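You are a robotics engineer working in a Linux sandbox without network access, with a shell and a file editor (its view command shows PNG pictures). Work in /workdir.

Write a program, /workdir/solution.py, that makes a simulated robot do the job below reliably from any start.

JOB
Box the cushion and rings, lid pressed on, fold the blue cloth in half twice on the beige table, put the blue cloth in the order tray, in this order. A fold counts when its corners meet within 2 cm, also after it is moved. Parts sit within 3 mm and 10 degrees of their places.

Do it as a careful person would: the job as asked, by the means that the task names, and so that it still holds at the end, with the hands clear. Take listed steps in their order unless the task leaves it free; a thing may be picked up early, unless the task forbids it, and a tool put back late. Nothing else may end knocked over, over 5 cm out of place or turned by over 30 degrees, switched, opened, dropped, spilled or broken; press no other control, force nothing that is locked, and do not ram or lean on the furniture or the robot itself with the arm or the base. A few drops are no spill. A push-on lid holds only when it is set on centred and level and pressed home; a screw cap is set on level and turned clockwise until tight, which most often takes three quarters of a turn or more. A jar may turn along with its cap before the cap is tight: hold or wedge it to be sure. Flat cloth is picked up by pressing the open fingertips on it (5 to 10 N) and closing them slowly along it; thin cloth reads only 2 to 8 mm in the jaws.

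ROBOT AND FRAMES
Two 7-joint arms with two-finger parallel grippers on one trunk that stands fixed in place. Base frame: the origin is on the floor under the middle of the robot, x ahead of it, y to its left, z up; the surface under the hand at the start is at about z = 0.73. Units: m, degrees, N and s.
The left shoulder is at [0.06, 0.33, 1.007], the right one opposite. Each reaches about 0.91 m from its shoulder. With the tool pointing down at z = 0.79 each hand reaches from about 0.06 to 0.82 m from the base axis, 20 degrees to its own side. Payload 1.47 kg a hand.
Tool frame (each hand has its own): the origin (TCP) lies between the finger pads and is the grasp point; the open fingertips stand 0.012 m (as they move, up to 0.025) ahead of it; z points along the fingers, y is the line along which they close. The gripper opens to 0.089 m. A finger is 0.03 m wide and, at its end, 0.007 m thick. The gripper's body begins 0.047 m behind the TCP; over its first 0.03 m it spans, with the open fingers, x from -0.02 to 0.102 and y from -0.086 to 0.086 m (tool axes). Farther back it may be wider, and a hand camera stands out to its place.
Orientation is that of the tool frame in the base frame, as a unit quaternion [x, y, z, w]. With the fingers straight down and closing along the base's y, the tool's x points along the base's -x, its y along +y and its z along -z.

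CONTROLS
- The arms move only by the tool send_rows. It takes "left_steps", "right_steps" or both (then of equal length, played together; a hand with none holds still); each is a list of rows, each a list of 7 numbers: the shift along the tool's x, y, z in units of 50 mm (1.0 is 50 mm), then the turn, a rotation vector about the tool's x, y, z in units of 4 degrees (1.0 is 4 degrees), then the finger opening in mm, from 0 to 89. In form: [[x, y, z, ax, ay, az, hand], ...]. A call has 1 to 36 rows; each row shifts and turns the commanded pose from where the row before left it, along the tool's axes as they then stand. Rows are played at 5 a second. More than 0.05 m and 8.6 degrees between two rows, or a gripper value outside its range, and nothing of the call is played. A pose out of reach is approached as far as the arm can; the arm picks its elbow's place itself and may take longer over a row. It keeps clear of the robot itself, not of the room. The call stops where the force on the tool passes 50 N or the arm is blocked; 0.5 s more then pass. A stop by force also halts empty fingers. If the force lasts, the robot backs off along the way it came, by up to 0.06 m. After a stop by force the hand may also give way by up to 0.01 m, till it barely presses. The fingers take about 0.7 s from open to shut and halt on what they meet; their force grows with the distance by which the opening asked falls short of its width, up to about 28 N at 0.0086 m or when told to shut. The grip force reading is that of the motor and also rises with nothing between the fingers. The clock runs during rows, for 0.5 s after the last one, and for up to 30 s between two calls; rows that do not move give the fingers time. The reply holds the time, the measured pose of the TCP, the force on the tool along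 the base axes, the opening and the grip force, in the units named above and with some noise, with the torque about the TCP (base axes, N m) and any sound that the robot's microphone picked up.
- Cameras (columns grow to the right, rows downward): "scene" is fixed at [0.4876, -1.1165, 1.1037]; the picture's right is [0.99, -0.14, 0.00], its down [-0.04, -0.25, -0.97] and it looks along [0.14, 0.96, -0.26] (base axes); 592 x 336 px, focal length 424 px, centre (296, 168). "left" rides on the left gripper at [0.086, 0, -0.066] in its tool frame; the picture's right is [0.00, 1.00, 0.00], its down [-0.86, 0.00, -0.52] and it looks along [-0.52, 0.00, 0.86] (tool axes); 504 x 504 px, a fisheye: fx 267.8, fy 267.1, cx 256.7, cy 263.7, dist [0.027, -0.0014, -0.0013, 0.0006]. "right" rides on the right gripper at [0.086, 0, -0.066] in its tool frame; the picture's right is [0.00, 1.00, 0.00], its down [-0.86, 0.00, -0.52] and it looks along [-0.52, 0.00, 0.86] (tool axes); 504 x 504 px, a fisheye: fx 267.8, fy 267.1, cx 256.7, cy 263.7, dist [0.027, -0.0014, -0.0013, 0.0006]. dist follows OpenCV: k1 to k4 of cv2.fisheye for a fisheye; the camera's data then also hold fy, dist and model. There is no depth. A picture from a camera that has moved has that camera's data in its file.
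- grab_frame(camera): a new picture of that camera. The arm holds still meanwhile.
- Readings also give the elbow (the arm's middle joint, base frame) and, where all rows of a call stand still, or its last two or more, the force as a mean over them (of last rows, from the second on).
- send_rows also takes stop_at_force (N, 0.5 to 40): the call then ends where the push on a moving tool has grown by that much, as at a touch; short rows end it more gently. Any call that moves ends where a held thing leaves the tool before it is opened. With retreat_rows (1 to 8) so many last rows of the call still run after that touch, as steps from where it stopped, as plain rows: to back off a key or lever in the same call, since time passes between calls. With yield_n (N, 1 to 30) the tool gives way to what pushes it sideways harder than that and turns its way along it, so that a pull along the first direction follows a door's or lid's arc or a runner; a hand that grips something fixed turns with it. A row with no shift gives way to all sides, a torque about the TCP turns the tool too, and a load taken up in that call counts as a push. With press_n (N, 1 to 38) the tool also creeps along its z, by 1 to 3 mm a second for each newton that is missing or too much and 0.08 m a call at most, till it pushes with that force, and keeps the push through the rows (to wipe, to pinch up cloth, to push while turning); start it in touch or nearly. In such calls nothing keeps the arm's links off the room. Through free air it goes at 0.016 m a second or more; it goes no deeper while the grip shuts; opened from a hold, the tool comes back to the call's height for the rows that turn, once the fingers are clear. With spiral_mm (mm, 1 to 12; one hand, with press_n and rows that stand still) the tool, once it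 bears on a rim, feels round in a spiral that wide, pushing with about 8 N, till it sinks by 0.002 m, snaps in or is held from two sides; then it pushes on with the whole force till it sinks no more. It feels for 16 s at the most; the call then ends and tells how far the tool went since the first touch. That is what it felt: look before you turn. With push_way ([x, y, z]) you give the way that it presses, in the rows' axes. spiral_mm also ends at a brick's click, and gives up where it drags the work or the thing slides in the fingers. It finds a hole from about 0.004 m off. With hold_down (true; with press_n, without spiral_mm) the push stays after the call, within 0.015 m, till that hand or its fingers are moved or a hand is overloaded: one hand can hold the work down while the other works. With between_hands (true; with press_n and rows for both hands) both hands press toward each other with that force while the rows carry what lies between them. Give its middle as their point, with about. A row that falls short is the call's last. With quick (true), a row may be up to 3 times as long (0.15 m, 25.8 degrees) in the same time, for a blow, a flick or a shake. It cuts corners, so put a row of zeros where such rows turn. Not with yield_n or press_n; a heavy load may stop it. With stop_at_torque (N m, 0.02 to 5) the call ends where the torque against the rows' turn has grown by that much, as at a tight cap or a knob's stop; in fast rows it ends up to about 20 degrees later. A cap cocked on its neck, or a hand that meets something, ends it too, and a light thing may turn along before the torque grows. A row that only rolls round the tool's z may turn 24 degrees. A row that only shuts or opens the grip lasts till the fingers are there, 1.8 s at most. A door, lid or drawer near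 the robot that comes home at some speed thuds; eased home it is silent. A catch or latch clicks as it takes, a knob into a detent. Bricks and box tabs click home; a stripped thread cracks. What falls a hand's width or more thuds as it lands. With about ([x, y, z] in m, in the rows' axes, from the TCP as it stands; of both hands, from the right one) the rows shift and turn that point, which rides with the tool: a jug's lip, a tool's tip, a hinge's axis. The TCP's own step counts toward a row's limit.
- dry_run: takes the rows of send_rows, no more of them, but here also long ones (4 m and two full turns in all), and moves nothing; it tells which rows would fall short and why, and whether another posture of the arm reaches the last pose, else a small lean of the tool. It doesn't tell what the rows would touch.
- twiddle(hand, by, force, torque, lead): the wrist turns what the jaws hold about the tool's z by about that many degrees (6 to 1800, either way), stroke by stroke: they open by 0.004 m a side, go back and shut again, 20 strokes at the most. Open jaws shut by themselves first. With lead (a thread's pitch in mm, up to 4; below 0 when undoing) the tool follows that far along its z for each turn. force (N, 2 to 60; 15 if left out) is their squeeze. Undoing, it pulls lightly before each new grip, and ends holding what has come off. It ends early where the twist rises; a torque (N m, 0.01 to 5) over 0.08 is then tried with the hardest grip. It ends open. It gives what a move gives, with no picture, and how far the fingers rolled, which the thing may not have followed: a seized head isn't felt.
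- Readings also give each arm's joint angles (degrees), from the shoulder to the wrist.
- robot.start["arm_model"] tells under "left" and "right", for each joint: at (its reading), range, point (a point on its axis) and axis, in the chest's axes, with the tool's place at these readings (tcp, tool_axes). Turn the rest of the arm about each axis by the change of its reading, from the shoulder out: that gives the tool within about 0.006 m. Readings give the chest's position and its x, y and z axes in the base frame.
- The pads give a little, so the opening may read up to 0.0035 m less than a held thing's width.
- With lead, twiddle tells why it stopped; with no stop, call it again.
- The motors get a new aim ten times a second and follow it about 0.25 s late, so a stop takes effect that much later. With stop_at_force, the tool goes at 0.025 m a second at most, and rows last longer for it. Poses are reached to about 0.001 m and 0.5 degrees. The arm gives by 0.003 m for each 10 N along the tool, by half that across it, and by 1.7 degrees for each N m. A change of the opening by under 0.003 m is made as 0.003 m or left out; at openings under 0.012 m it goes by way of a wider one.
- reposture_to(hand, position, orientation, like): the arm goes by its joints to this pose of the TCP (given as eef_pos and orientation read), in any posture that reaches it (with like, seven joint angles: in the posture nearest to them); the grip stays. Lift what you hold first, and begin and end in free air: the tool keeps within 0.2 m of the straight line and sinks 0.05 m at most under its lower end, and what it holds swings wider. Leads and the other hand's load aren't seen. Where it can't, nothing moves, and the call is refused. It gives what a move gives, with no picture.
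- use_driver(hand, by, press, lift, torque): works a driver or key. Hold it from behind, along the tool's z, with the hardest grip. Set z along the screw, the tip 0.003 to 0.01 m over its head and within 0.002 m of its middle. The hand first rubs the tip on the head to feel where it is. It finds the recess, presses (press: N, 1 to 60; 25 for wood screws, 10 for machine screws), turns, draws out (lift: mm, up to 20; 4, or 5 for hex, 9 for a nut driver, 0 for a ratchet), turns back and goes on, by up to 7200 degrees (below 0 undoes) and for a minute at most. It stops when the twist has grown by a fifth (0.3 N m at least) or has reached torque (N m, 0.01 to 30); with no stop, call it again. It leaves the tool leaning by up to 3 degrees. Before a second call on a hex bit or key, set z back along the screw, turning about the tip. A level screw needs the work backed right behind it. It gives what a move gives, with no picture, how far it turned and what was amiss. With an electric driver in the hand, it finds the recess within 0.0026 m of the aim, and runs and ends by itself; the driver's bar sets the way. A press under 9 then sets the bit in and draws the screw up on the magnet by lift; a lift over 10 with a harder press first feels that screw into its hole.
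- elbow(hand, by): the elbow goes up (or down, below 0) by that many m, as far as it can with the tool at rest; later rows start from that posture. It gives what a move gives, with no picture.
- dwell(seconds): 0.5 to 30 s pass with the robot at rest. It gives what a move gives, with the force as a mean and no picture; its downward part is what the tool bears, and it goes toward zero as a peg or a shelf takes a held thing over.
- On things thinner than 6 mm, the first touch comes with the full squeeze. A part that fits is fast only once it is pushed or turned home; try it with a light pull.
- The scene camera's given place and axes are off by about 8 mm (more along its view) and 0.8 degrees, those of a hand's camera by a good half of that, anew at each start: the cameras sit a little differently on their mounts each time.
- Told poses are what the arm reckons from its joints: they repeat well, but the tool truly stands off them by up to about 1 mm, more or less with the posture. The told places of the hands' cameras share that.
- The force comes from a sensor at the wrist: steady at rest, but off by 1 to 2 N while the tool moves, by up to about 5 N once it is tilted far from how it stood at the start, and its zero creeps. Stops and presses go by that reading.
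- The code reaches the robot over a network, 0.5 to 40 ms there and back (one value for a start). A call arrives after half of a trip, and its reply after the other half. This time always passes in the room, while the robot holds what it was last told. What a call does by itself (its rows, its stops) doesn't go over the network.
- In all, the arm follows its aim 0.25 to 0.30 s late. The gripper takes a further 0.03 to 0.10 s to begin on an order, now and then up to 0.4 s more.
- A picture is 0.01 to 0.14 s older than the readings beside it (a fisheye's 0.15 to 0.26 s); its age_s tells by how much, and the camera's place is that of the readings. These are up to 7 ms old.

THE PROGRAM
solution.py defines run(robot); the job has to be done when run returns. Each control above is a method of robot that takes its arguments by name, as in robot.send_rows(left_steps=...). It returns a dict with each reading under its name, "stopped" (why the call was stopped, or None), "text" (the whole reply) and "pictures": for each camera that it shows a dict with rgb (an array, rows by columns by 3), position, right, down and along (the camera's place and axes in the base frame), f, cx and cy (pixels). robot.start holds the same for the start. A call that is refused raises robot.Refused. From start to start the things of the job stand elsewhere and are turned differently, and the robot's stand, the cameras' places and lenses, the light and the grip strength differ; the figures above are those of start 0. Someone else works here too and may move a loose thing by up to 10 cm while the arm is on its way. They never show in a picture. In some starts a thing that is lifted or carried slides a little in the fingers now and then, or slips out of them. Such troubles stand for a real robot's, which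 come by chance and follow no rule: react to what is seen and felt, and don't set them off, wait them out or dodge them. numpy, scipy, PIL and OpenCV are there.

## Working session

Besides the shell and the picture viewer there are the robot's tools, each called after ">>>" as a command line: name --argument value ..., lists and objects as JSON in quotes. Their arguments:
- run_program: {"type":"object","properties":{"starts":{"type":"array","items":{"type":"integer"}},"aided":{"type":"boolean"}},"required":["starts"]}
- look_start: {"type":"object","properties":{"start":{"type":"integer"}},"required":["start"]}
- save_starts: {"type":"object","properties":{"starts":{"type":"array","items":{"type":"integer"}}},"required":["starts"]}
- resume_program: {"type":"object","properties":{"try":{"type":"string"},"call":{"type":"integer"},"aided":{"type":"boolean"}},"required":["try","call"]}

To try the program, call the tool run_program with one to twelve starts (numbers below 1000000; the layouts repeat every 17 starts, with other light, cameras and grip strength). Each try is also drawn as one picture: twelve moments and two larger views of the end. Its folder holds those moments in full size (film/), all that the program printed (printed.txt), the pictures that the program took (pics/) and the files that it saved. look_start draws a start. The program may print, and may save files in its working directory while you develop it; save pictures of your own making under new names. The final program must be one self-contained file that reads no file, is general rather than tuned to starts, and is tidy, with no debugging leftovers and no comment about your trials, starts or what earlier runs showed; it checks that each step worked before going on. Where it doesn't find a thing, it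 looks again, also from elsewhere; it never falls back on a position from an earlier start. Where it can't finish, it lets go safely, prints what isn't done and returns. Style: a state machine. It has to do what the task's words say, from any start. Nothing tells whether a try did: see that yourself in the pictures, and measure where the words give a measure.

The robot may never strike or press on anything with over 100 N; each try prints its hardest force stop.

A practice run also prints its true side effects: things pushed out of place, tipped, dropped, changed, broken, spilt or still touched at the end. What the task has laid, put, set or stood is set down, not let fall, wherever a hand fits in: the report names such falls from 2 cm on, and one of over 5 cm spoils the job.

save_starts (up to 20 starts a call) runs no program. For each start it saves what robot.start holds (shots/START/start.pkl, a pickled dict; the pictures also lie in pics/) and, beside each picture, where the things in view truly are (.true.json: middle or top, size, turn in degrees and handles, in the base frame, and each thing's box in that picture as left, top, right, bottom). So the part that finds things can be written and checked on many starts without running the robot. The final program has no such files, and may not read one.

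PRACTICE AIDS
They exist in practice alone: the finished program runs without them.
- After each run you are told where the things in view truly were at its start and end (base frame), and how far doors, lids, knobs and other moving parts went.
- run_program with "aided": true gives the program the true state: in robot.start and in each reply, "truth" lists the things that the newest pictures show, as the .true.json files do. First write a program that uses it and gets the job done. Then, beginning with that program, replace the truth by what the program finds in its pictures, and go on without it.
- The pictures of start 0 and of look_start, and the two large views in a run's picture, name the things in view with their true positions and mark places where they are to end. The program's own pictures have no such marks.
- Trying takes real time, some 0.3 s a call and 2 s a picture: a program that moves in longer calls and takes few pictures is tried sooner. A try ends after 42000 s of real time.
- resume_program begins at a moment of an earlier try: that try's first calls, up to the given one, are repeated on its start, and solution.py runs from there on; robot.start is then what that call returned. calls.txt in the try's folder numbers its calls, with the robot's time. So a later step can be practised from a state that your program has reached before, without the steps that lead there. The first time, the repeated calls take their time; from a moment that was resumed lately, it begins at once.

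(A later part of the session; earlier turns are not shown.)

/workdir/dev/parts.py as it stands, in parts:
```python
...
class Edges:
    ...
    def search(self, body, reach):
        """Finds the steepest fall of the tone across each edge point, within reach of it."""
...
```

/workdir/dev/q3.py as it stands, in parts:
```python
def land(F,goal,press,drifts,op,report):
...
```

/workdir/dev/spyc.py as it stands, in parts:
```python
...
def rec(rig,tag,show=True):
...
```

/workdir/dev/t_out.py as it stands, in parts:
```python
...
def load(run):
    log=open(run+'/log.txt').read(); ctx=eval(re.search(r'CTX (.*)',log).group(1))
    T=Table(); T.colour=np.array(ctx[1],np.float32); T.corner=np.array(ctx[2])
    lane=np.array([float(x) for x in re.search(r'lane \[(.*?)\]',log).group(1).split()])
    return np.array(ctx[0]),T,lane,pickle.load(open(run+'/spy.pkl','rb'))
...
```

>>> run_program --starts '[94,95,96,97,98,99,100,101,102,103,104,105]' --aided true

```text
start 94: the program ran to its end; ended at 1306 s after 760 calls; force stops 0; side effects: none; picture: runs/121_start94/film.png
truly, at the start (base frame, m): ring box middle [0.37, -0.125, 0.743], turned -34.0 degrees; ring cushion middle [0.507, -0.208, 0.749], turned 31.0 degrees; copper ring middle [0.39, -0.277, 0.75], turned -79.0 degrees; copper ring middle [0.272, -0.443, 0.741], turned 156.0 degrees; copper ring middle [0.25, -0.158, 0.741], turned 149.0 degrees; ring box lid middle [0.414, -0.421, 0.752], turned 138.0 degrees; blue cloth middle [0.407, 0.118, 0.747], its own corners [[0.449, 0.022, 0.731], [0.418, 0.127, 0.731], [0.361, 0.23, 0.731], [0.488, 0.106, 0.731]], 26% lying open; beige table top [0.596, 0.052, 0.73], turned 90.0 degrees; order tray top [0.37, 0.396, 0.734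], turned -93.0 degrees; grey work board middle [0.383, -0.283, 0.737], turned -96.0 degrees; order tray middle [0.37, 0.396, 0.744], turned -93.0 degrees
truly, at the end (base frame, m): ring box middle [0.588, -0.359, 0.738], turned 2.0 degrees; ring box lid middle [0.588, -0.359, 0.762], turned -178.0 degrees; blue cloth middle [0.403, -0.051, 0.746], its own corners [[0.462, -0.102, 0.732], [0.349, -0.085, 0.731], [0.368, 0.013, 0.731], [0.434, -0.027, 0.731]], 16% lying open; beige table top [0.596, 0.052, 0.73], turned 90.0 degrees; order tray top [0.373, 0.394, 0.734], turned -93.0 degrees; order tray middle [0.373, 0.394, 0.744], turned -93.0 degrees; grey work board middle [0.382, -0.286, 0.737], turned -95.0 degrees

start 95: the program ran to its end; ended at 1260 s after 777 calls; force stops 0; side effects: none; picture: runs/121_start95/film.png
truly, at the start (base frame, m): ring box middle [0.318, -0.051, 0.744], turned 85.0 degrees; ring cushion middle [0.414, -0.12, 0.751], turned 57.0 degrees; copper ring middle [0.338, -0.242, 0.75], turned -15.0 degrees; copper ring middle [0.256, -0.358, 0.741], turned 74.0 degrees; copper ring middle [0.516, -0.136, 0.741], turned 127.0 degrees; ring box lid middle [0.455, -0.275, 0.754], turned 4.0 degrees; blue cloth middle [0.398, 0.106, 0.747], its own corners [[0.469, 0.035, 0.731], [0.389, 0.109, 0.731], [0.284, 0.161, 0.731], [0.457, 0.086, 0.732]], 24% lying open; beige table top [0.596, 0.152, 0.73], turned 90.0 degrees; order tray top [0.383, 0.49, 0.734], turned -94.0 degrees; grey work board middle [0.361, -0.2, 0.737], turned -93.0 degrees; order tray middle [0.383, 0.49, 0.744], turned -94.0 degrees
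truly, at the end (base frame, m): ring box middle [0.609, -0.255, 0.738], turned 1.0 degrees; ring box lid middle [0.609, -0.255, 0.762], turned 1.0 degrees; blue cloth middle [0.483, 0.152, 0.732], its own corners [[0.313, 0.297, 0.731], [0.614, 0.296, 0.757], [0.651, 0.006, 0.733], [0.345, -0.015, 0.742]], 97% lying open; beige table top [0.596, 0.152, 0.73], turned 90.0 degrees; order tray top [0.383, 0.49, 0.734], turned -94.0 degrees; grey work board middle [0.361, -0.204, 0.737], turned -93.0 degrees; order tray middle [0.383, 0.49, 0.744], turned -94.0 degrees

start 96: the program ran to its end; ended at 1301 s after 789 calls; force stops 1, the hardest at 56 N; side effects: none; picture: runs/121_start96/film.png
truly, at the start (base frame, m): ring box middle [0.493, 0.01, 0.738], turned 90.0 degrees; ring cushion middle [0.314, -0.353, 0.748], turned -90.0 degrees; copper ring middle [0.429, -0.248, 0.75], turned -112.0 degrees; copper ring middle [0.591, -0.12, 0.741], turned 145.0 degrees; copper ring middle [0.471, -0.173, 0.75], turned 156.0 degrees; ring box lid middle [0.306, -0.172, 0.752], turned 80.0 degrees; blue cloth middle [0.404, 0.126, 0.746], its own corners [[0.448, 0.034, 0.731], [0.415, 0.13, 0.731], [0.313, 0.252, 0.731], [0.457, 0.09, 0.731]], 27% lying open; beige table top [0.646, 0.102, 0.73], turned 90.0 degrees; order tray top [0.433, 0.381, 0.734], turned -98.0 degrees; grey work board middle [0.419, -0.211, 0.737], turned -87.0 degrees; order tray middle [0.433, 0.381, 0.744], turned -98.0 degrees
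truly, at the end (base frame, m): ring box middle [0.629, -0.263, 0.738], turned -1.0 degrees; ring box lid middle [0.629, -0.263, 0.762], turned -1.0 degrees; blue cloth middle [0.432, 0.048, 0.734], its own corners [[0.358, -0.108, 0.731], [0.356, -0.104, 0.735], [0.357, 0.201, 0.734], [0.352, 0.198, 0.731]], 49% lying open; beige table top [0.646, 0.102, 0.73], turned 90.0 degrees; order tray top [0.433, 0.381, 0.734], turned -98.0 degrees; order tray middle [0.433, 0.381, 0.744], turned -98.0 degrees; grey work board middle [0.419, -0.234, 0.737], turned -85.0 degrees

start 97: the program ran to its end; ended at 1227 s after 682 calls; force stops 0; side effects: none; picture: runs/121_start97/film.png
truly, at the start (base frame, m): ring box middle [0.282, -0.201, 0.744], turned 179.0 degrees; ring cushion middle [0.475, -0.249, 0.75], turned -68.0 degrees; copper ring middle [0.342, -0.323, 0.75], turned -178.0 degrees; copper ring middle [0.523, -0.325, 0.741], turned 141.0 degrees; copper ring middle [0.348, -0.51, 0.741], turned -36.0 degrees; ring box lid middle [0.534, -0.466, 0.745], turned 21.0 degrees; blue cloth middle [0.409, 0.02, 0.748], its own corners [[0.445, -0.073, 0.731], [0.412, 0.028, 0.731], [0.361, 0.14, 0.731], [0.505, 0.013, 0.731]], 27% lying open; beige table top [0.596, 0.002, 0.73], turned 90.0 degrees; order tray top [0.418, 0.262, 0.734], turned -116.0 degrees; grey work board middle [0.362, -0.336, 0.737], turned -93.0 degrees; order tray middle [0.418, 0.262, 0.744], turned -116.0 degrees
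truly, at the end (base frame, m): ring box middle [0.648, -0.344, 0.738], turned 179.0 degrees; ring box lid middle [0.648, -0.344, 0.762], turned -1.0 degrees; blue cloth middle [0.447, -0.052, 0.743], its own corners [[0.544, -0.146, 0.734], [0.493, -0.173, 0.747], [0.443, 0.075, 0.731], [0.398, -0.025, 0.731]], 33% lying open; beige table top [0.596, 0.002, 0.73], turned 90.0 degrees; order tray top [0.419, 0.265, 0.734], turned -116.0 degrees; order tray middle [0.419, 0.265, 0.744], turned -116.0 degrees; grey work board middle [0.353, -0.352, 0.737], turned -90.0 degrees

start 98: the program ran to its end; ended at 1207 s after 685 calls; force stops 0; side effects: none; picture: runs/121_start98/film.png
truly, at the start (base frame, m): ring box middle [0.554, -0.224, 0.738], turned 30.0 degrees; ring cushion middle [0.348, 0.099, 0.742], turned -22.0 degrees; copper ring middle [0.335, -0.171, 0.75], turned -167.0 degrees; copper ring middle [0.355, -0.265, 0.75], turned 149.0 degrees; copper ring middle [0.434, -0.266, 0.75], turned -52.0 degrees; ring box lid middle [0.266, -0.253, 0.753], turned -94.0 degrees; blue cloth middle [0.4, 0.226, 0.745], its own corners [[0.44, 0.129, 0.731], [0.41, 0.233, 0.731], [0.346, 0.345, 0.731], [0.478, 0.196, 0.731]], 29% lying open; beige table top [0.596, 0.202, 0.73], turned 90.0 degrees; order tray top [0.414, 0.532, 0.734], turned -112.0 degrees; grey work board middle [0.356, -0.163, 0.737], turned -89.0 degrees; order tray middle [0.414, 0.532, 0.744], turned -112.0 degrees
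truly, at the end (base frame, m): ring box middle [0.569, -0.099, 0.738], turned -2.0 degrees; ring box lid middle [0.569, -0.099, 0.762], turned 178.0 degrees; blue cloth middle [0.531, 0.173, 0.735], its own corners [[0.376, 0.021, 0.731], [0.676, 0.034, 0.732], [0.673, 0.33, 0.731], [0.474, 0.289, 0.734]], 76% lying open; beige table top [0.596, 0.202, 0.73], turned 90.0 degrees; order tray top [0.414, 0.532, 0.734], turned -112.0 degrees; grey work board middle [0.356, -0.163, 0.737], turned -89.0 degrees; order tray middle [0.414, 0.532, 0.744], turned -112.0 degrees

start 99: the program ran to its end; ended at 1427 s after 894 calls; force stops 0; side effects: none; picture: runs/121_start99/film.png
truly, at the start (base frame, m): ring box middle [0.43, 0.023, 0.738], turned -92.0 degrees; ring cushion middle [0.624, -0.26, 0.742], turned -126.0 degrees; copper ring middle [0.419, -0.231, 0.75], turned 83.0 degrees; copper ring middle [0.426, -0.147, 0.75], turned -30.0 degrees; copper ring middle [0.278, -0.159, 0.741], turned 119.0 degrees; ring box lid middle [0.501, -0.113, 0.754], turned 41.0 degrees; blue cloth middle [0.441, 0.179, 0.747], its own corners [[0.476, 0.059, 0.737], [0.443, 0.174, 0.731], [0.326, 0.285, 0.731], [0.511, 0.195, 0.731]], 31% lying open; beige table top [0.646, 0.152, 0.73], turned 90.0 degrees; order tray top [0.432, 0.451, 0.734], turned -100.0 degrees; grey work board middle [0.416, -0.198, 0.737], turned -90.0 degrees; order tray middle [0.432, 0.451, 0.744], turned -100.0 degrees
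truly, at the end (base frame, m): ring box middle [0.63, -0.145, 0.738], turned -179.0 degrees; ring box lid middle [0.63, -0.145, 0.762], turned 0.0 degrees; blue cloth middle [0.389, 0.056, 0.738], its own corners [[0.451, -0.051, 0.742], [0.49, 0.033, 0.731], [0.354, 0.273, 0.731], [0.467, -0.008, 0.741]], 37% lying open; beige table top [0.646, 0.152, 0.73], turned 90.0 degrees; order tray top [0.432, 0.452, 0.734], turned -100.0 degrees; order tray middle [0.432, 0.452, 0.744], turned -100.0 degrees; grey work board middle [0.418, -0.202, 0.737], turned -90.0 degrees

start 100: the program ran to its end; ended at 1427 s after 876 calls; force stops 0; side effects: none; picture: runs/121_start100/film.png
truly, at the start (base frame, m): ring box middle [0.54, -0.356, 0.738], turned -178.0 degrees; ring cushion middle [0.288, -0.325, 0.746], turned -102.0 degrees; copper ring middle [0.413, -0.207, 0.75], turned 57.0 degrees; copper ring middle [0.578, -0.075, 0.741], turned 122.0 degrees; copper ring middle [0.365, -0.051, 0.741], turned -95.0 degrees; ring box lid middle [0.528, -0.251, 0.753], turned 39.0 degrees; blue cloth middle [0.393, 0.121, 0.748], its own corners [[0.435, 0.026, 0.731], [0.397, 0.132, 0.731], [0.299, 0.236, 0.731], [0.427, 0.113, 0.731]], 25% lying open; beige table top [0.646, 0.152, 0.73], turned 90.0 degrees; order tray top [0.435, 0.5, 0.734], turned -90.0 degrees; grey work board middle [0.416, -0.198, 0.737], turned -90.0 degrees; order tray middle [0.435, 0.5, 0.744], turned -90.0 degrees
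truly, at the end (base frame, m): ring box middle [0.673, -0.271, 0.738], turned -180.0 degrees; ring box lid middle [0.673, -0.271, 0.762], turned 0.0 degrees; blue cloth middle [0.392, 0.091, 0.735], its own corners [[0.412, -0.098, 0.761], [0.549, 0.17, 0.731], [0.425, 0.276, 0.731], [0.422, -0.033, 0.731]], 59% lying open; beige table top [0.646, 0.152, 0.73], turned 90.0 degrees; order tray top [0.435, 0.5, 0.734], turned -90.0 degrees; grey work board middle [0.416, -0.198, 0.737], turned -90.0 degrees; order tray middle [0.435, 0.5, 0.744], turned -90.0 degrees

start 101: the program ran to its end; ended at 1569 s after 858 calls; force stops 0; side effects: none; picture: runs/121_start101/film.png
truly, at the start (base frame, m): ring box middle [0.319, -0.091, 0.747], turned -8.0 degrees; ring cushion middle [0.502, -0.052, 0.75], turned 45.0 degrees; copper ring middle [0.368, -0.207, 0.75], turned -85.0 degrees; copper ring middle [0.33, -0.26, 0.75], turned 154.0 degrees; copper ring middle [0.324, -0.336, 0.741], turned -120.0 degrees; ring box lid middle [0.624, -0.234, 0.745], turned 150.0 degrees; blue cloth middle [0.414, 0.175, 0.746], its own corners [[0.485, 0.106, 0.731], [0.417, 0.185, 0.731], [0.295, 0.23, 0.731], [0.475, 0.168, 0.731]], 25% lying open; beige table top [0.646, 0.152, 0.73], turned 90.0 degrees; order tray top [0.443, 0.501, 0.734], turned -86.0 degrees; grey work board middle [0.406, -0.177, 0.737], turned -85.0 degrees; order tray middle [0.443, 0.501, 0.744], turned -86.0 degrees
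truly, at the end (base frame, m): ring box middle [0.612, -0.104, 0.738], turned 0.0 degrees; ring box lid middle [0.612, -0.104, 0.762], turned -180.0 degrees; blue cloth middle [0.51, 0.158, 0.732], its own corners [[0.663, 0.311, 0.733], [0.387, 0.287, 0.731], [0.351, 0.004, 0.732], [0.659, 0.003, 0.739]], 95% lying open; beige table top [0.646, 0.152, 0.73], turned 90.0 degrees; order tray top [0.443, 0.501, 0.734], turned -86.0 degrees; grey work board middle [0.406, -0.177, 0.737], turned -85.0 degrees; order tray middle [0.443, 0.501, 0.744], turned -86.0 degrees

start 102: the program ran to its end; ended at 1407 s after 834 calls; force stops 0; side effects: none; picture: runs/121_start102/film.png
truly, at the start (base frame, m): ring box middle [0.346, -0.172, 0.746], turned 132.0 degrees; ring cushion middle [0.556, -0.238, 0.742], turned -166.0 degrees; copper ring middle [0.394, -0.297, 0.75], turned -97.0 degrees; copper ring middle [0.593, -0.387, 0.741], turned 5.0 degrees; copper ring middle [0.251, -0.288, 0.741], turned -143.0 degrees; ring box lid middle [0.422, -0.386, 0.754], turned 14.0 degrees; blue cloth middle [0.414, 0.066, 0.751], its own corners [[0.482, 0.007, 0.731], [0.414, 0.086, 0.731], [0.319, 0.152, 0.731], [0.475, 0.034, 0.736]], 18% lying open; beige table top [0.596, 0.052, 0.73], turned 90.0 degrees; order tray top [0.431, 0.35, 0.734], turned -103.0 degrees; grey work board middle [0.366, -0.298, 0.737], turned -90.0 degrees; order tray middle [0.431, 0.35, 0.744], turned -103.0 degrees
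truly, at the end (base frame, m): ring box middle [0.637, -0.296, 0.738], turned 178.0 degrees; ring box lid middle [0.637, -0.296, 0.762], turned -3.0 degrees; blue cloth middle [0.482, -0.023, 0.733], its own corners [[0.337, 0.144, 0.739], [0.616, 0.096, 0.731], [0.621, -0.193, 0.732], [0.362, -0.116, 0.743]], 93% lying open; beige table top [0.596, 0.052, 0.73], turned 90.0 degrees; order tray top [0.431, 0.35, 0.734], turned -103.0 degrees; order tray middle [0.431, 0.35, 0.744], turned -103.0 degrees; grey work board middle [0.36, -0.312, 0.737], turned -90.0 degrees

start 103: the program ran to its end; ended at 1250 s after 707 calls; force stops 0; side effects: none; picture: runs/121_start103/film.png
truly, at the start (base frame, m): ring box middle [0.389, -0.129, 0.746], turned -106.0 degrees; ring cushion middle [0.358, -0.028, 0.742], turned -17.0 degrees; copper ring middle [0.392, -0.258, 0.75], turned -29.0 degrees; copper ring middle [0.292, -0.219, 0.75], turned -93.0 degrees; copper ring middle [0.496, -0.242, 0.741], turned 1.0 degrees; ring box lid middle [0.288, -0.15, 0.754], turned -17.0 degrees; blue cloth middle [0.454, 0.051, 0.746], its own corners [[0.51, -0.028, 0.731], [0.457, 0.06, 0.731], [0.365, 0.16, 0.731], [0.518, 0.037, 0.731]], 28% lying open; beige table top [0.596, 0.102, 0.73], turned 90.0 degrees; order tray top [0.419, 0.434, 0.734], turned -73.0 degrees; grey work board middle [0.361, -0.256, 0.737], turned -87.0 degrees; order tray middle [0.419, 0.434, 0.744], turned -73.0 degrees
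truly, at the end (base frame, m): ring box middle [0.574, -0.326, 0.738], turned 177.0 degrees; ring box lid middle [0.574, -0.326, 0.762], turned -3.0 degrees; blue cloth middle [0.537, 0.084, 0.734], its own corners [[0.368, -0.055, 0.739], [0.666, -0.065, 0.731], [0.7, 0.192, 0.747], [0.46, 0.202, 0.76]], 83% lying open; beige table top [0.596, 0.102, 0.73], turned 90.0 degrees; order tray top [0.419, 0.434, 0.734], turned -73.0 degrees; grey work board middle [0.361, -0.258, 0.737], turned -88.0 degrees; order tray middle [0.419, 0.434, 0.744], turned -73.0 degrees

start 104: the program ran to its end; ended at 1335 s after 839 calls; force stops 0; side effects: none; picture: runs/121_start104/film.png
truly, at the start (base frame, m): ring box middle [0.422, -0.081, 0.747], turned 107.0 degrees; ring cushion middle [0.402, -0.2, 0.751], turned -42.0 degrees; copper ring middle [0.492, -0.165, 0.75], turned -36.0 degrees; copper ring middle [0.514, -0.086, 0.75], turned -63.0 degrees; copper ring middle [0.607, 0.03, 0.741], turned 71.0 degrees; ring box lid middle [0.624, -0.123, 0.751], turned 79.0 degrees; blue cloth middle [0.522, 0.2, 0.747], its own corners [[0.576, 0.117, 0.733], [0.513, 0.197, 0.731], [0.444, 0.309, 0.731], [0.566, 0.224, 0.731]], 24% lying open; beige table top [0.696, 0.202, 0.73], turned 90.0 degrees; order tray top [0.48, 0.528, 0.734], turned -116.0 degrees; grey work board middle [0.498, -0.155, 0.737], turned -86.0 degrees; order tray middle [0.48, 0.528, 0.744], turned -116.0 degrees
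truly, at the end (base frame, m): ring box middle [0.713, -0.217, 0.738], turned 0.0 degrees; ring box lid middle [0.713, -0.217, 0.762], turned 0.0 degrees; blue cloth middle [0.432, 0.098, 0.735], its own corners [[0.359, 0.022, 0.74], [0.353, 0.065, 0.731], [0.367, 0.013, 0.731], [0.347, 0.009, 0.746]], 28% lying open; beige table top [0.696, 0.202, 0.73], turned 90.0 degrees; order tray top [0.48, 0.528, 0.734], turned -116.0 degrees; grey work board middle [0.498, -0.155, 0.737], turned -86.0 degrees; order tray middle [0.48, 0.528, 0.744], turned -116.0 degrees

start 105: the program ran to its end; ended at 1080 s after 540 calls; force stops 0; side effects: none; picture: runs/121_start105/film.png
truly, at the start (base frame, m): ring box middle [0.292, -0.216, 0.747], turned 126.0 degrees; ring cushion middle [0.439, -0.122, 0.751], turned -162.0 degrees; copper ring middle [0.392, -0.191, 0.75], turned 118.0 degrees; copper ring middle [0.266, -0.353, 0.741], turned -18.0 degrees; copper ring middle [0.324, -0.357, 0.741], turned 132.0 degrees; ring box lid middle [0.292, -0.05, 0.754], turned -125.0 degrees; blue cloth middle [0.431, 0.129, 0.746], its own corners [[0.494, 0.043, 0.731], [0.43, 0.132, 0.731], [0.338, 0.237, 0.731], [0.498, 0.132, 0.731]], 28% lying open; beige table top [0.596, 0.152, 0.73], turned 90.0 degrees; order tray top [0.382, 0.446, 0.734], turned -100.0 degrees; grey work board middle [0.377, -0.156, 0.737], turned -75.0 degrees; order tray middle [0.382, 0.446, 0.744], turned -100.0 degrees
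truly, at the end (base frame, m): ring box middle [0.611, -0.263, 0.738], turned 179.0 degrees; ring box lid middle [0.611, -0.263, 0.762], turned 179.0 degrees; blue cloth middle [0.453, 0.163, 0.739], its own corners [[0.565, 0.01, 0.731], [0.421, 0.123, 0.734], [0.313, 0.318, 0.738], [0.489, 0.133, 0.732]], 34% lying open; beige table top [0.596, 0.152, 0.73], turned 90.0 degrees; order tray top [0.382, 0.446, 0.734], turned -100.0 degrees; order tray middle [0.382, 0.446, 0.744], turned -100.0 degrees; grey work board middle [0.377, -0.156, 0.737], turned -75.0 degrees
```

```bash
cd /workdir; cat seq.sh; ./seq.sh 121
```

```text
#!/bin/bash
for d in $(ls -d runs/$1_start* | sort -t t -k3 -n); do echo -n "${d:14}: "; grep -E "^(draw out|open|turn out|smooth|turn over|first fold|turn strip|second fold|deliver|inspect|done|unfold|  trouble)" $d/log.txt | sed -e 's/draw out/D/;s/^open/o/;s/turn out/O/;s/smooth/s/;s/turn over/T/;s/first fold/F1/;s/turn strip/t/;s/second fold/F2/;s/deliver/DL/;s/inspect/i/;s/  trouble: TRUTH.*/X/;s/  trouble:.*/!/' | tr '\n' ' ' ; echo; done
94: ! D o o ! o O s F1 t F2 DL i ! D ! D ! D o D ! D ! D o D ! D ! D o o ! o D ! D ! D ! ! 
95: D o o F1 ! s F1 t F2 DL i ! D o o s T s T s T s F1 ! F1 ! F1 ! F1 ! F1 ! F1 ! F1 ! F1 ! F1 ! F1 ! F1 ! F1 ! 
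96: D o o O ! s T F1 t F2 DL ! i ! D ! D ! D o D o D o o o o D o s T F1 ! 
97: D o o D ! D ! D o D o o o o D ! D ! D ! D o o s T F1 t D ! D ! D o o D o D o ! 
98: D o D o D o o o O F1 t F2 DL i ! D ! D ! D o D o D o D o D o o ! 
99: D o o O F1 ! F1 ! F1 t F2 DL i ! D ! D o D o o s F1 t F2 DL i ! D o o ! 
100: D o o O F1 t F2 DL i ! D o D ! D o D o o s F1 t F2 ! F2 DL ! i ! D o o ! 
101: D o o ! o D o o s T s T s T s T s T s T s T s T s T s T s T s T ! 
102: D ! D o O s T s F1 t F2 DL i ! D ! D ! D o D o D ! D ! D ! D ! D o o D o o s T ! 
103: D o o D ! D ! D ! ! D o o s F1 t F2 DL i ! D o o D ! D o D o o ! 
104: D o o ! o s F1 t F2 DL i ! D o o F1 t F2 D o o F1 t F2 D ! 
105: D o o o o D ! D ! D o D o D o D o o D o o D o ! o o D o D o ! 
```

```bash
cd /workdir && grep -h "trouble" runs/121_start*/log.txt | sort | uniq -c | sort -rn | cut -c1-150; python3 - <<'E'
import glob,re
# draw-out pinches by variant
for f in sorted(glob.glob('runs/121_*/log.txt'),key=lambda s:int(s.split('start')[1].split('/')[0])):
    L=open(f).read().split('\n'); out=[]; d=0
    for i,l in enumerate(L):
        if 'AGAIN' in l or 'does not lie folded' in l: d=1; out.append('|R')
        if l=='draw out':
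            p=next((x for x in L[i+1:i+4] if ' pinch ' in x),None)
            if p: out.append(re.search(r'l (\S+)mm',p).group(1))
    print(f.split('start')[1].split('/')[0],*out)
E
```

```text
     36   trouble: the cloth is not between the fingers
     13   trouble: a corner of the cloth does not show clearly
     11   trouble: time cap
      8   trouble: AGAIN
      5   trouble: the cloth does not lie folded in the tray
      3   trouble: a layer stayed behind
      2   trouble: a hand cannot reach its place
      1   trouble: the cushion is no longer in its place
      1   trouble: stopped in row 4 (left hand): the held thing left the tool; the commanded pose is now the measured one
      1   trouble: stopped in row 22 (left hand): the held thing left the tool; the commanded pose is now the measured one
      1   trouble: stopped in row 13 (left hand): the arm was blocked (hand on the other arm); the commanded pose is now the measured one
      1   trouble: stopped in row 1 (left hand): the held thing left the tool; the commanded pose is now the measured one
94 2.5 |R 0.0 0.0 4.3 1.4 0.0 4.7 0.0 0.7 7.6 1.4 0.0 0.0
95 3.1 |R 2.4
96 2.7 |R |R 0.0 0.0 2.7 2.1 4.4 3.6
97 2.3 0.0 0.0 3.6 1.6 26.5 40.3 2.3 2.3 0.0 0.0 2.1 3.9 1.6
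98 3.2 3.2 2.0 |R 1.2 0.9 3.6 2.0 2.0 4.1 3.2
99 2.5 |R 1.7 2.0 2.8 |R 2.5
100 2.4 |R 2.0 0.4 6.0 2.4 |R |R 1.6
101 3.2 2.2
102 1.5 2.4 |R 1.3 1.5 2.4 2.0 0.0 1.5 1.5 0.0 2.0 2.0
103 2.7 1.5 1.5 1.9 1.9 |R 2.3 0.0 2.7 4.9
104 2.4 |R 2.4 2.4
105 2.2 0.0 0.0 4.4 3.0 2.2 3.0 1.9 2.2 3.0 4.1
```

```bash
cd /workdir && cat > ch.py <<'E'
import sys,glob,re
for f in sorted(glob.glob(f'runs/{sys.argv[1]}_*/log.txt'),key=lambda s:int(s.split('start')[1].split('/')[0])):
    L=open(f).read().split('\n'); print('==',f.split('start')[1].split('/')[0])
    for l in L:
        if re.search(sys.argv[2],l): print(re.sub(r' +',' ',re.sub(r'slid \S+( -?\d+,-?\d+)?','',l[7:])))
E
python3 ch.py 121 'second (ironed)|delive (dropped|ironed)|pinch l \S+ \S+$' | cut -c1-90
```

```text
== 94
 second ironed 0,-17,6 5,-22,6 24,-16,26 XY 29 3D 39
 second ironed -2,-19,4 3,-23,5 26,-8,20 XY 30 3D 34
pinch l 9.4mm 23N
 delive dropped 7,-18,2 16,-24,2 34,-7,19 XY 35 3D 40
 delive ironed 6,-18,2 16,-24,2 41,-7,19 XY 42 3D 46
 delive ironed 6,-18,2 16,-24,1 34,-14,20 XY 37 3D 42
== 95
 second ironed 7,-4,-1 -2,6,17 -5,-7,13 XY 13 3D 22
 second ironed 7,-3,-1 -2,4,17 -6,-8,11 XY 14 3D 21
pinch l 4.8mm 16N
 delive dropped 15,2,0 -18,-4,13 -22,-6,9 XY 37 3D 38
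 delive ironed 16,2,0 -14,-3,15 -21,-6,9 XY 37 3D 38
 delive ironed 17,2,0 -13,-4,14 -20,-6,9 XY 37 3D 38
== 96
 second ironed 0,20,-2 14,13,16 8,-9,23 XY 30 3D 39
 second ironed 0,21,-1 7,2,18 4,-15,20 XY 36 3D 42
pinch l 8.0mm 23N
 delive dropped 7,14,0 -45,-9,13 -44,-21,6 XY 62 3D 62
 delive ironed 5,14,0 -38,-11,16 -48,-26,13 XY 66 3D 67
== 97
== 98
 second ironed -4,0,2 -13,0,12 6,-3,22 XY 19 3D 23
 second ironed -4,1,1 -13,-5,10 -2,-10,20 XY 14 3D 22
pinch l 7.1mm 19N
 delive dropped -5,8,-1 -56,-8,1 -54,-12,17 XY 57 3D 58
 delive ironed -5,8,-1 -55,-6,1 -51,-11,19 XY 55 3D 55
 delive ironed -6,7,-1 -64,-22,5 -57,-35,9 XY 67 3D 68
== 99
 second ironed -12,0,8 -9,-6,12 5,22,16 XY 31 3D 32
 second ironed -12,-2,6 -9,-8,9 -6,9,18 XY 17 3D 21
pinch l 10.1mm 18N
 delive dropped -2,-2,7 2,-10,10 11,7,18 XY 19 3D 22
 delive ironed -2,-2,7 2,-10,10 12,7,18 XY 20 3D 23
 delive ironed -2,-2,5 1,-9,8 11,8,16 XY 20 3D 21
 second ironed 1,-2,6 7,2,18 11,-2,17 XY 11 3D 20
 second ironed 1,-2,5 3,1,17 9,-3,16 XY 9 3D 19
pinch l 6.7mm 9N
 delive dropped 5,-5,6 6,-2,18 15,-8,16 XY 17 3D 23
 delive ironed 5,-5,6 7,-2,17 19,-10,15 XY 21 3D 26
 delive ironed 3,-6,4 -11,-24,12 17,-26,11 XY 31 3D 33
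== 100
 second ironed -3,0,5 -2,-2,8 -2,9,6 XY 11 3D 11
 second ironed -2,0,4 -2,-3,7 -4,2,7 XY 5 3D 8
pinch l 6.0mm 21N
 delive dropped 11,-18,1 13,-23,4 4,-22,1 XY 26 3D 27
 delive ironed 10,-18,1 13,-23,3 6,-23,2 XY 26 3D 27
 delive ironed 11,-18,0 14,-24,2 7,-23,2 XY 28 3D 28
 second ironed -5,2,3 304,-7,-1 312,0,-5 XY 317 3D 317
 second ironed -5,1,3 -4,-1,10 -2,7,19 XY 8 3D 20
 second ironed -6,2,2 -5,-1,8 -4,6,19 XY 7 3D 20
pinch l 9.2mm 22N
 delive dropped -12,-2,1 -12,-3,9 8,-22,16 XY 28 3D 32
 delive ironed -9,-2,2 -8,-1,11 63,-34,11 XY 78 3D 79
== 101
== 102
 second ironed -4,-1,3 -10,-2,16 5,16,24 XY 23 3D 29
 second ironed -4,-2,3 -11,-4,14 1,12,24 XY 20 3D 27
pinch l 8.8mm 28N
 delive dropped 0,-3,4 -4,-6,15 19,5,25 XY 26 3D 32
 delive ironed 1,-3,5 -1,-4,18 23,6,24 XY 26 3D 34
 delive ironed -1,-2,4 -1,-3,16 21,7,23 XY 25 3D 32
== 103
 second ironed 1,-30,7 -3,-25,17 -2,-2,16 XY 30 3D 31
 second ironed 1,-30,6 -7,-25,15 -6,-7,15 XY 30 3D 31
pinch l 4.6mm 28N
 delive dropped -20,-4,-4 -69,-40,7 -61,-33,10 XY 79 3D 80
 delive ironed -14,-3,-1 -69,-41,8 -55,-32,16 XY 80 3D 80
 delive ironed -13,-3,0 -68,-43,11 -54,-35,12 XY 81 3D 82
== 104
 second ironed -8,-10,11 -3,-13,7 -1,10,18 XY 23 3D 26
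 second ironed -8,-9,10 -4,-12,5 -5,9,16 XY 21 3D 24
pinch l 8.8mm 28N
 delive dropped -2,-9,11 13,-10,3 22,3,7 XY 27 3D 27
 delive ironed -3,-8,11 13,-9,4 25,4,8 XY 30 3D 30
 delive ironed -4,-8,10 13,-8,4 25,2,9 XY 30 3D 30
 second ironed -18,-44,11 -12,-38,5 -9,-11,22 XY 48 3D 49
 second ironed -18,-45,9 -25,-38,0 -11,-19,20 XY 48 3D 49
 second ironed -13,53,5 -3,11,7 -4,0,27 XY 55 3D 58
 second ironed -14,52,0 -8,9,9 -20,-4,15 XY 56 3D 58
== 105
```

```bash
cd /workdir && python3 ch.py 121 'first_ (dropped|ironed)|slide|second (pinched|dropped)' | sed 's/first_ //' | cut -c1-100
```

```text
== 94
 dropped 14,5,19 9,-1,15 
 ironed -3,6,19 -1,4,12 
 ironed -5,10,18 -14,-2,10 
slide 01:2,-14,10 32:-10,-5,18 -> 01:1,-14,10 32:-9,-3,19
 second pinched 1,-14,10 256,-26,34 262,-21,5 
 second dropped -1,-16,6 4,-22,6 31,-15,24 
== 95
 dropped -1,6,14 3,5,8 
 ironed -8,4,11 3,7,2 
 ironed -9,4,10 2,7,1 
slide 03:-4,-9,10 12:-7,2,1 -> 03:-3,-8,10 12:-7,2,0 21:7,-2,0
 second pinched 7,-3,0 268,-3,0 277,-20,8 
 second dropped 7,-3,-2 12,15,26 4,-7,17 
== 96
 dropped 45,5,-6 -13,-22,-1 
 ironed -16,1,-8 -20,-3,0 
 ironed -24,-1,-3 -20,-3,-1 
slide 01:0,24,3 32:-2,20,1 -> 01:-1,22,6 32:-1,20,1
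 second pinched -2,20,0 264,21,6 263,-2,4 
 second dropped 0,21,-1 25,16,18 14,-7,27 
 dropped 3,5,9 6,6,6 
 ironed -2,6,6 5,3,4 
 ironed -2,4,4 5,3,3 
== 97
 dropped 44,0,-10 14,-3,13 
 ironed -17,4,19 1,9,1 
 ironed -39,-2,14 -3,11,0 
slide 10:-2,-39,14 23:-11,-2,0 32:11,2,0 -> 10:-4,-39,14 23:-11,0,0 32:11,0,0
== 98
 dropped 0,-4,9 7,-1,12 
 ironed 0,-5,1 0,1,8 
 ironed -3,-4,1 0,3,8 
slide 03:-3,0,8 12:4,-3,1 -> 03:-2,0,8 12:3,-4,1
 second pinched -3,1,8 273,-7,13 271,-5,6 
 second dropped -3,1,2 -5,-1,19 20,-1,27 
== 99
 dropped 306,-8,5 310,-10,3 
 ironed 302,12,1 309,11,2 
 dropped 303,19,5 303,8,3 
 ironed 303,14,0 308,12,-2 
 dropped -20,11,3 11,3,14 
 ironed -23,10,4 1,7,12 
 ironed -27,9,5 1,13,9 
slide 03:-13,2,9 12:-12,-26,5 -> 03:-12,3,9 12:-13,-25,4
 second pinched -12,4,9 266,-15,38 267,10,12 
 second dropped -11,1,8 -8,-6,15 12,26,20 
 dropped 3,9,10 3,5,7 
 ironed -1,8,3 1,7,6 
 ironed 1,5,2 -2,-1,6 
slide 30:1,-2,6 21:-5,0,2 -> 30:1,-2,5 21:-5,1,2
 second pinched 2,-2,5 265,-13,13 265,-13,1 
 second dropped 1,-2,6 12,1,18 26,1,23 
== 100
 dropped -7,13,2 12,0,18 
 ironed -9,11,-1 1,2,12 
 ironed -9,9,-1 1,4,10 
slide 10:9,9,1 32:-4,1,10 -> 10:11,8,1 32:-3,1,12
 second pinched -3,2,11 265,-12,32 266,0,25 
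 second dropped -3,0,7 -2,-3,9 1,11,7 
 dropped 9,8,11 3,0,2 
 ironed 0,8,1 4,2,2 
 ironed -1,8,1 2,6,2 
slide 30:-6,0,2 21:-7,-3,1 -> 30:-6,2,3 21:-9,-2,1
 second pinched -5,1,3 272,-1,15 271,-1,3 
 second dropped -6,1,3 296,-3,3 307,7,-5 
 second pinched -6,1,3 261,-6,29 267,-3,6 
 second dropped -6,1,3 -3,1,13 19,5,23 
== 101
== 102
 dropped 1,5,18 -3,2,6 
 ironed -8,10,4 -3,3,4 
 ironed -12,11,0 -2,4,3 
slide 01:9,13,0 10:-9,-13,0 23:-4,-2,3 -> 10:-6,-11,1 23:-4,-3,3
 second pinched -4,-2,3 276,-13,41 263,4,12 
 second dropped -4,-2,3 -11,-3,17 17,18,22 
== 103
 dropped -18,11,1 57,-20,7 
 ironed -20,5,2 -17,1,15 
 ironed -20,4,1 -18,2,15 
slide 30:1,-18,15 21:0,-20,1 -> 30:-1,-17,15 21:-1,-21,2
 second pinched -2,-17,15 256,-34,18 257,-10,13 
 second dropped -2,-29,7 -5,-22,15 20,0,16 
== 104
 dropped -1,12,18 0,2,18 
 ironed -14,14,11 -5,4,15 
 ironed -15,12,10 -7,8,14 
slide 03:-10,-16,10 12:-7,-8,14 -> 03:-11,-15,11 12:-7,-7,14
 second pinched -6,-7,14 263,-17,20 276,3,-4 
 second dropped -7,-9,12 -1,-11,10 7,13,21 
 dropped 62,8,-8 39,17,7 
 ironed -27,17,14 -35,12,15 
 ironed -27,17,10 -36,13,14 
slide 10:-10,-37,14 23:-15,-28,10 -> 10:-13,-37,14 23:-14,-28,10
 second pinched -14,-36,14 254,-42,30 251,-31,4 
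 second dropped -15,-37,14 -15,-34,3 6,-20,24 
 dropped -15,10,-6 -54,2,-2 
 ironed -16,4,-9 -57,1,-1 
 ironed -20,10,-6 -53,-12,-7 
slide 30:8,21,6 21:-17,52,7 -> 30:11,20,6 21:-13,52,6
 second pinched -12,53,6 250,20,11 245,-1,12 
 second dropped -6,50,8 64,14,14 52,-8,18 
== 105
```

```bash
cd /workdir && cat > f1d.py <<'E'
import pickle,glob,sys,numpy as np
mm=lambda v:','.join(map(str,(np.asarray(v)*1000).round().astype(int)))
for f in sorted(glob.glob(f'runs/{sys.argv[1]}_*/rec.pkl'),key=lambda s:int(s.split('start')[1].split('/')[0])):
    R=[r for r in pickle.load(open(f,'rb')) if r['state']=='first_fold']; CL=[c for c in pickle.load(open(f.replace('rec','close'),'rb')) if c['state']=='first_fold']
    idx=[i for i,r in enumerate(R) if r['tag']=='before']+[len(R)]
    for a,b in zip(idx,idx[1:]):
        S=R[a:b]; T={}
        for r in S: T.setdefault(r['tag'],[]).append(r)
        if len(T.get('ironed',[]))<2: continue
        C0=S[0]['C']; land=T['landed'][0]
        for (i,j),h in zip(S[0]['pairs'],('right','left')):
            o=C0[i]*[1,1,0]+[0,0,.731]; sg=[c for c in CL if S[0]['t']<c['t']<=land['t'] and c['hand']==h]
            print(f.split('start')[1][:3].strip('/'),int(land['t']),h[0],'z0',mm([C0[i,2]-.731]),'seen(true)',' '.join((mm((c['r']-o[:2])[:1]) if c['r'] is not None else '-')+'('+mm((c['C'][i]-o)[:1])+')' for c in sg),'tips',mm((land['tips'][h]-o)[:1]),
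              '| bot/top',' > '.join(mm((r['C'][i]-o)[:1])+'/'+mm((r['C'][j]-o)[:1]) for r in (land,T['dropped'][0],*T['ironed'])))
E
python3 f1d.py 121
```

```text
94 510 r z0 0 seen(true) 1(2) 3(2) tips 31 | bot/top 3/33 > 3/17 > 1/-2 > -4/-9
94 510 l z0 9 seen(true) 2(2) 2(1) tips 27 | bot/top 2/29 > 1/10 > 1/0 > -14/-28
95 411 r z0 8 seen(true) -1(3) 3(3) tips 27 | bot/top 3/31 > 2/1 > -1/-9 > -2/-11
95 411 l z0 16 seen(true) 4(5) 8(4) tips 35 | bot/top 4/31 > 1/4 > -1/2 > 0/2
96 505 r z0 13 seen(true) 5(8) 10(9) 7(8) tips 35 | bot/top 7/39 > 7/52 > 1/-15 > 0/-24
96 505 l z0 6 seen(true) -11(-4) -17(-16) -24(-23) tips 1 | bot/top -23/-7 > -23/-36 > -25/-45 > -25/-45
96 1260 r z0 0 seen(true) 5(5) 10(7) tips 35 | bot/top 7/33 > 7/10 > 7/5 > 4/2
96 1260 l z0 0 seen(true) 6(10) 10(9) tips 37 | bot/top 8/34 > 8/14 > 8/13 > 6/11
97 893 r z0 22 seen(true) -15(4) -11(4) -(2) tips 17 | bot/top 4/17 > 4/48 > 0/-17 > 0/-39
97 893 l z0 7 seen(true) -3(-6) -20(-23) -30(-32) tips -5 | bot/top -36/-6 > -36/-22 > -38/-37 > -54/-57
98 550 r z0 2 seen(true) 0(0) -2(-1) tips 25 | bot/top -1/18 > -1/-1 > -3/-3 > -2/-5
98 550 l z0 8 seen(true) -1(0) -1(-2) tips 23 | bot/top -3/22 > -4/3 > -21/-21 > -27/-27
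99 503 r z0 0 seen(true) 1(2) 0(2) tips 25 | bot/top 0/22 > 1/-19 > -1/-24 > -2/-29
99 503 l z0 5 seen(true) 2(1) 1(0) tips 29 | bot/top 0/28 > 0/11 > -17/-16 > -28/-27
99 1068 r z0 5 seen(true) -3(-2) -10(-8) -23(-22) tips 3 | bot/top -25/11 > -24/-21 > -27/-28 > -56/-55
99 1068 l z0 8 seen(true) -1(1) 2(0) -3(-5) tips 23 | bot/top -4/23 > -6/-3 > -16/-15 > -27/-29
100 399 r z0 2 seen(true) -3(-1) -3(-1) tips 21 | bot/top -1/17 > -1/-8 > -2/-11 > -2/-11
100 399 l z0 2 seen(true) 3(3) 5(2) tips 33 | bot/top 2/31 > 1/13 > -13/-12 > -14/-13
100 995 r z0 0 seen(true) -11(-10) -30(-29) -52(-50) tips -27 | bot/top -65/-28 > -67/-58 > -69/-69 > -68/-69
100 995 l z0 13 seen(true) -2(5) 7(8) 5(8) tips 32 | bot/top 10/29 > 10/13 > 9/13 > 11/13
102 533 r z0 0 seen(true) 2(6) 6(6) tips 34 | bot/top 2/31 > 1/2 > -8/-16 > -13/-25
102 533 l z0 0 seen(true) 3(4) 4(4) tips 29 | bot/top 4/24 > 2/-1 > 1/-2 > 0/-2
103 662 r z0 0 seen(true) -7(-1) -14(-9) -15(-11) tips 14 | bot/top -11/6 > -11/-29 > -11/-31 > -11/-31
103 662 l z0 0 seen(true) 0(0) -4(-3) -5(-4) tips 17 | bot/top -8/17 > -6/51 > -8/-25 > -7/-25
104 440 r z0 1 seen(true) -8(-6) -21(-19) -29(-28) tips -5 | bot/top -28/-5 > -28/-29 > -30/-44 > -29/-44
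104 440 l z0 7 seen(true) 0(5) 5(5) -2(-1) tips 26 | bot/top 0/24 > 0/0 > -1/-6 > -2/-9
104 844 r z0 18 seen(true) -19(-9) -35(-29) -41(-37) tips -18 | bot/top -38/-21 > -41/21 > -47/-74 > -48/-75
104 844 l z0 0 seen(true) -6(5) 0(7) 0(5) tips 28 | bot/top 5/26 > 5/44 > 7/-28 > 6/-30
104 1153 r z0 15 seen(true) -21(-11) -31(-24) -32(-25) tips -8 | bot/top -23/-13 > -27/-42 > -33/-49 > -46/-66
104 1153 l z0 7 seen(true) -4(6) -2(6) -2(6) tips 26 | bot/top 6/26 > 6/-48 > 4/-53 > 3/-50
```

```bash
cd /workdir && cat > f1e.py <<'E'
import pickle,glob,sys,numpy as np
mm=lambda v:','.join(map(str,(np.atleast_1d(v)*1000).round().astype(int)))
rows=[]
for f in sorted(sum((glob.glob(f'runs/{n}_*/rec.pkl') for n in sys.argv[1:]),[])):
    R=[r for r in pickle.load(open(f,'rb')) if r['state']=='first_fold']; CL=[c for c in pickle.load(open(f.replace('rec','close'),'rb')) if c['state']=='first_fold']
    idx=[i for i,r in enumerate(R) if r['tag']=='before']+[len(R)]
    for a,b in zip(idx,idx[1:]):
        S=R[a:b]; T={}
        for r in S: T.setdefault(r['tag'],[]).append(r)
        if len(T.get('ironed',[]))<2: continue
        C0=S[0]['C']; land=T['landed'][0]; sides=np.linalg.norm(C0-np.roll(C0,1,0),axis=1)
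        for (i,j),h in zip(S[0]['pairs'],('right','left')):
            st=[c for c in CL if c['t']<=S[0]['t'] and c['hand']==h][-1]; E=T['ironed'][-1]['C']
            rows.append((st['r'][0]-C0[i,0],f"{f[5:8]}_{f.split('start')[1][:3].strip('/')}{h[0]} S{mm(sides.max())} L{mm(st['r'][0]-C0[i,0])} far {mm(C0[j,0]-st['r'][0])}z{mm(C0[j,2]-.731)} nz{mm(C0[i,2]-.731)} land {mm(land['tips'][h][0]-land['C'][i,0])} slid {mm(land['C'][i,0]-C0[i,0])} => {mm(E[j]-E[i])}"))
rows.sort(); n=(len(rows)+1)//2
for k in range(n): print(rows[k][1].ljust(66),rows[k+n][1] if k+n<len(rows) else '')
E
python3 f1e.py 105 121
```

```text
121_100l S310 L-55 far 365z0 nz13 land 22 slid 10 => 2,6,2         105_92r S308 L302 far 3z2 nz10 land 32 slid -3 => 8,1,12
105_84l S309 L-37 far 342z1 nz8 land 27 slid -1 => -16,-11,51      121_98l S308 L302 far -2z0 nz8 land 26 slid -3 => 0,3,8
121_99l S311 L-25 far 332z0 nz8 land 27 slid -4 => -2,-1,6         121_104l S310 L303 far -1z2 nz7 land 26 slid 0 => -7,8,14
121_104l S296 L-21 far 316z2 nz7 land 20 slid 6 => -53,-12,-7      105_84l S311 L303 far 5z1 nz0 land 34 slid 1 => 4,3,12
121_96l S317 L-17 far 325z6 nz0 land 29 slid 8 => 5,3,3            105_83r S309 L303 far 0z5 nz3 land 40 slid -23 => -4,9,-2
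105_88l S300 L-17 far 316z0 nz19 land 6 slid 7 => -14,-16,6        121_99r S309 L303 far 0z0 nz0 land 25 slid 0 => -27,9,5
105_85l S311 L-9 far 319z0 nz8 land 37 slid -12 => 12,-9,56        121_94l S309 L303 far 5z2 nz9 land 25 slid 2 => -14,-2,10
105_88l S302 L-6 far 290z8 nz0 land 19 slid -2 => -29,8,0          105_91r S306 L304 far 0z5 nz13 land 30 slid -2 => 5,4,0
121_104l S302 L6 far 294z5 nz0 land 23 slid 5 => -36,13,14         105_93l S303 L304 far -5z0 nz14 land 33 slid -12 => -4,-1,15
105_91l S306 L17 far 282z11 nz4 land 27 slid 3 => 5,-2,1           105_88r S300 L304 far -7z10 nz7 land 31 slid 1 => 14,13,3
105_86l S313 L24 far 280z1 nz0 land 30 slid -1 => 4,4,18           105_85l S314 L305 far 4z1 nz0 land 30 slid -2 => 7,2,9
105_90l S310 L30 far 262z0 nz0 land 27 slid -4 => 6,3,16           105_83r S307 L305 far -4z14 nz10 land 20 slid 13 => 7,0,-2
105_83l S307 L60 far 247z9 nz0 land 33 slid -16 => 4,-3,7          121_100r S314 L305 far 1z3 nz2 land 22 slid -1 => -9,9,-1
105_88r S302 L283 far 7z0 nz14 land 17 slid -7 => -28,27,17        105_86r S307 L305 far -5z0 nz0 land 35 slid -6 => 19,13,9
105_91r S305 L287 far 2z0 nz0 land 19 slid 4 => -31,0,11           105_92l S308 L305 far 3z3 nz4 land 24 slid -1 => 3,1,6
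105_90l S311 L288 far -3z0 nz23 land 18 slid -1 => 3,-8,17         121_100l S314 L306 far 5z0 nz2 land 31 slid 2 => 1,4,10
121_97r S311 L289 far -1z0 nz22 land 13 slid 4 => -39,-2,14        121_100r S310 L306 far -2z5 nz0 land 38 slid -65 => -1,8,1
121_97l S311 L289 far 8z22 nz7 land 31 slid -36 => -3,11,0         105_90r S311 L307 far 3z0 nz0 land 31 slid -4 => 7,6,14
121_99l S309 L293 far 15z3 nz5 land 29 slid 0 => 1,13,9            121_96l S311 L308 far 1z20 nz6 land 24 slid -23 => -20,-3,-1
105_86l S307 L294 far 1z2 nz22 land 33 slid -5 => -3,4,10          121_94r S309 L308 far 0z0 nz0 land 28 slid 3 => -5,10,18
105_84r S309 L295 far 1z5 nz11 land 31 slid -4 => 4,-6,-1          121_96r S317 L308 far -3z14 nz0 land 28 slid 7 => -2,4,4
121_104r S296 L296 far -17z24 nz15 land 15 slid -23 => -20,10,-6   105_86r S313 L309 far -8z1 nz1 land 33 slid 0 => 12,1,14
121_104r S302 L296 far 3z13 nz18 land 20 slid -38 => -27,17,10     121_96r S311 L309 far 0z2 nz13 land 28 slid 7 => -24,-1,-3
105_91l S305 L297 far 0z0 nz3 land 32 slid -9 => -14,2,17          121_99r S311 L309 far -4z12 nz5 land 28 slid -25 => 1,5,2
105_83l S309 L298 far 2z6 nz3 land 20 slid 3 => -4,5,9             105_87r S310 L309 far 1z1 nz9 land 24 slid 6 => -2,-1,1
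121_103r S307 L300 far -1z5 nz0 land 25 slid -11 => -20,4,1        121_95r S309 L309 far -2z9 nz8 land 24 slid 3 => -9,4,10
105_93r S303 L300 far 1z0 nz12 land 20 slid 5 => 4,4,12            121_104r S310 L310 far -2z0 nz1 land 23 slid -28 => -15,12,10
121_102r S313 L300 far 6z7 nz0 land 32 slid 2 => -12,11,0          105_85r S311 L310 far 0z0 nz0 land 32 slid 7 => 14,-2,13
105_84r S311 L301 far 1z4 nz5 land 33 slid -3 => 12,0,10           121_102l S313 L310 far 1z5 nz0 land 25 slid 4 => -2,4,3
105_90r S310 L301 far 1z5 nz0 land 35 slid -11 => -5,12,5          105_85r S314 L311 far -1z0 nz12 land 27 slid 5 => 3,-1,2
121_103l S307 L301 far -1z1 nz0 land 25 slid -8 => -18,2,15        105_87l S310 L312 far -5z0 nz7 land 27 slid -5 => 18,-10,9
105_88r S313 L302 far -2z0 nz14 land 26 slid 1 => 8,-3,0           105_88l S313 L314 far -1z2 nz0 land 26 slid 3 => 5,-5,9
121_98r S308 L302 far 1z11 nz2 land 26 slid -1 => -3,-4,1          121_95l S309 L320 far -15z0 nz16 land 31 slid 4 => 2,7,1
```

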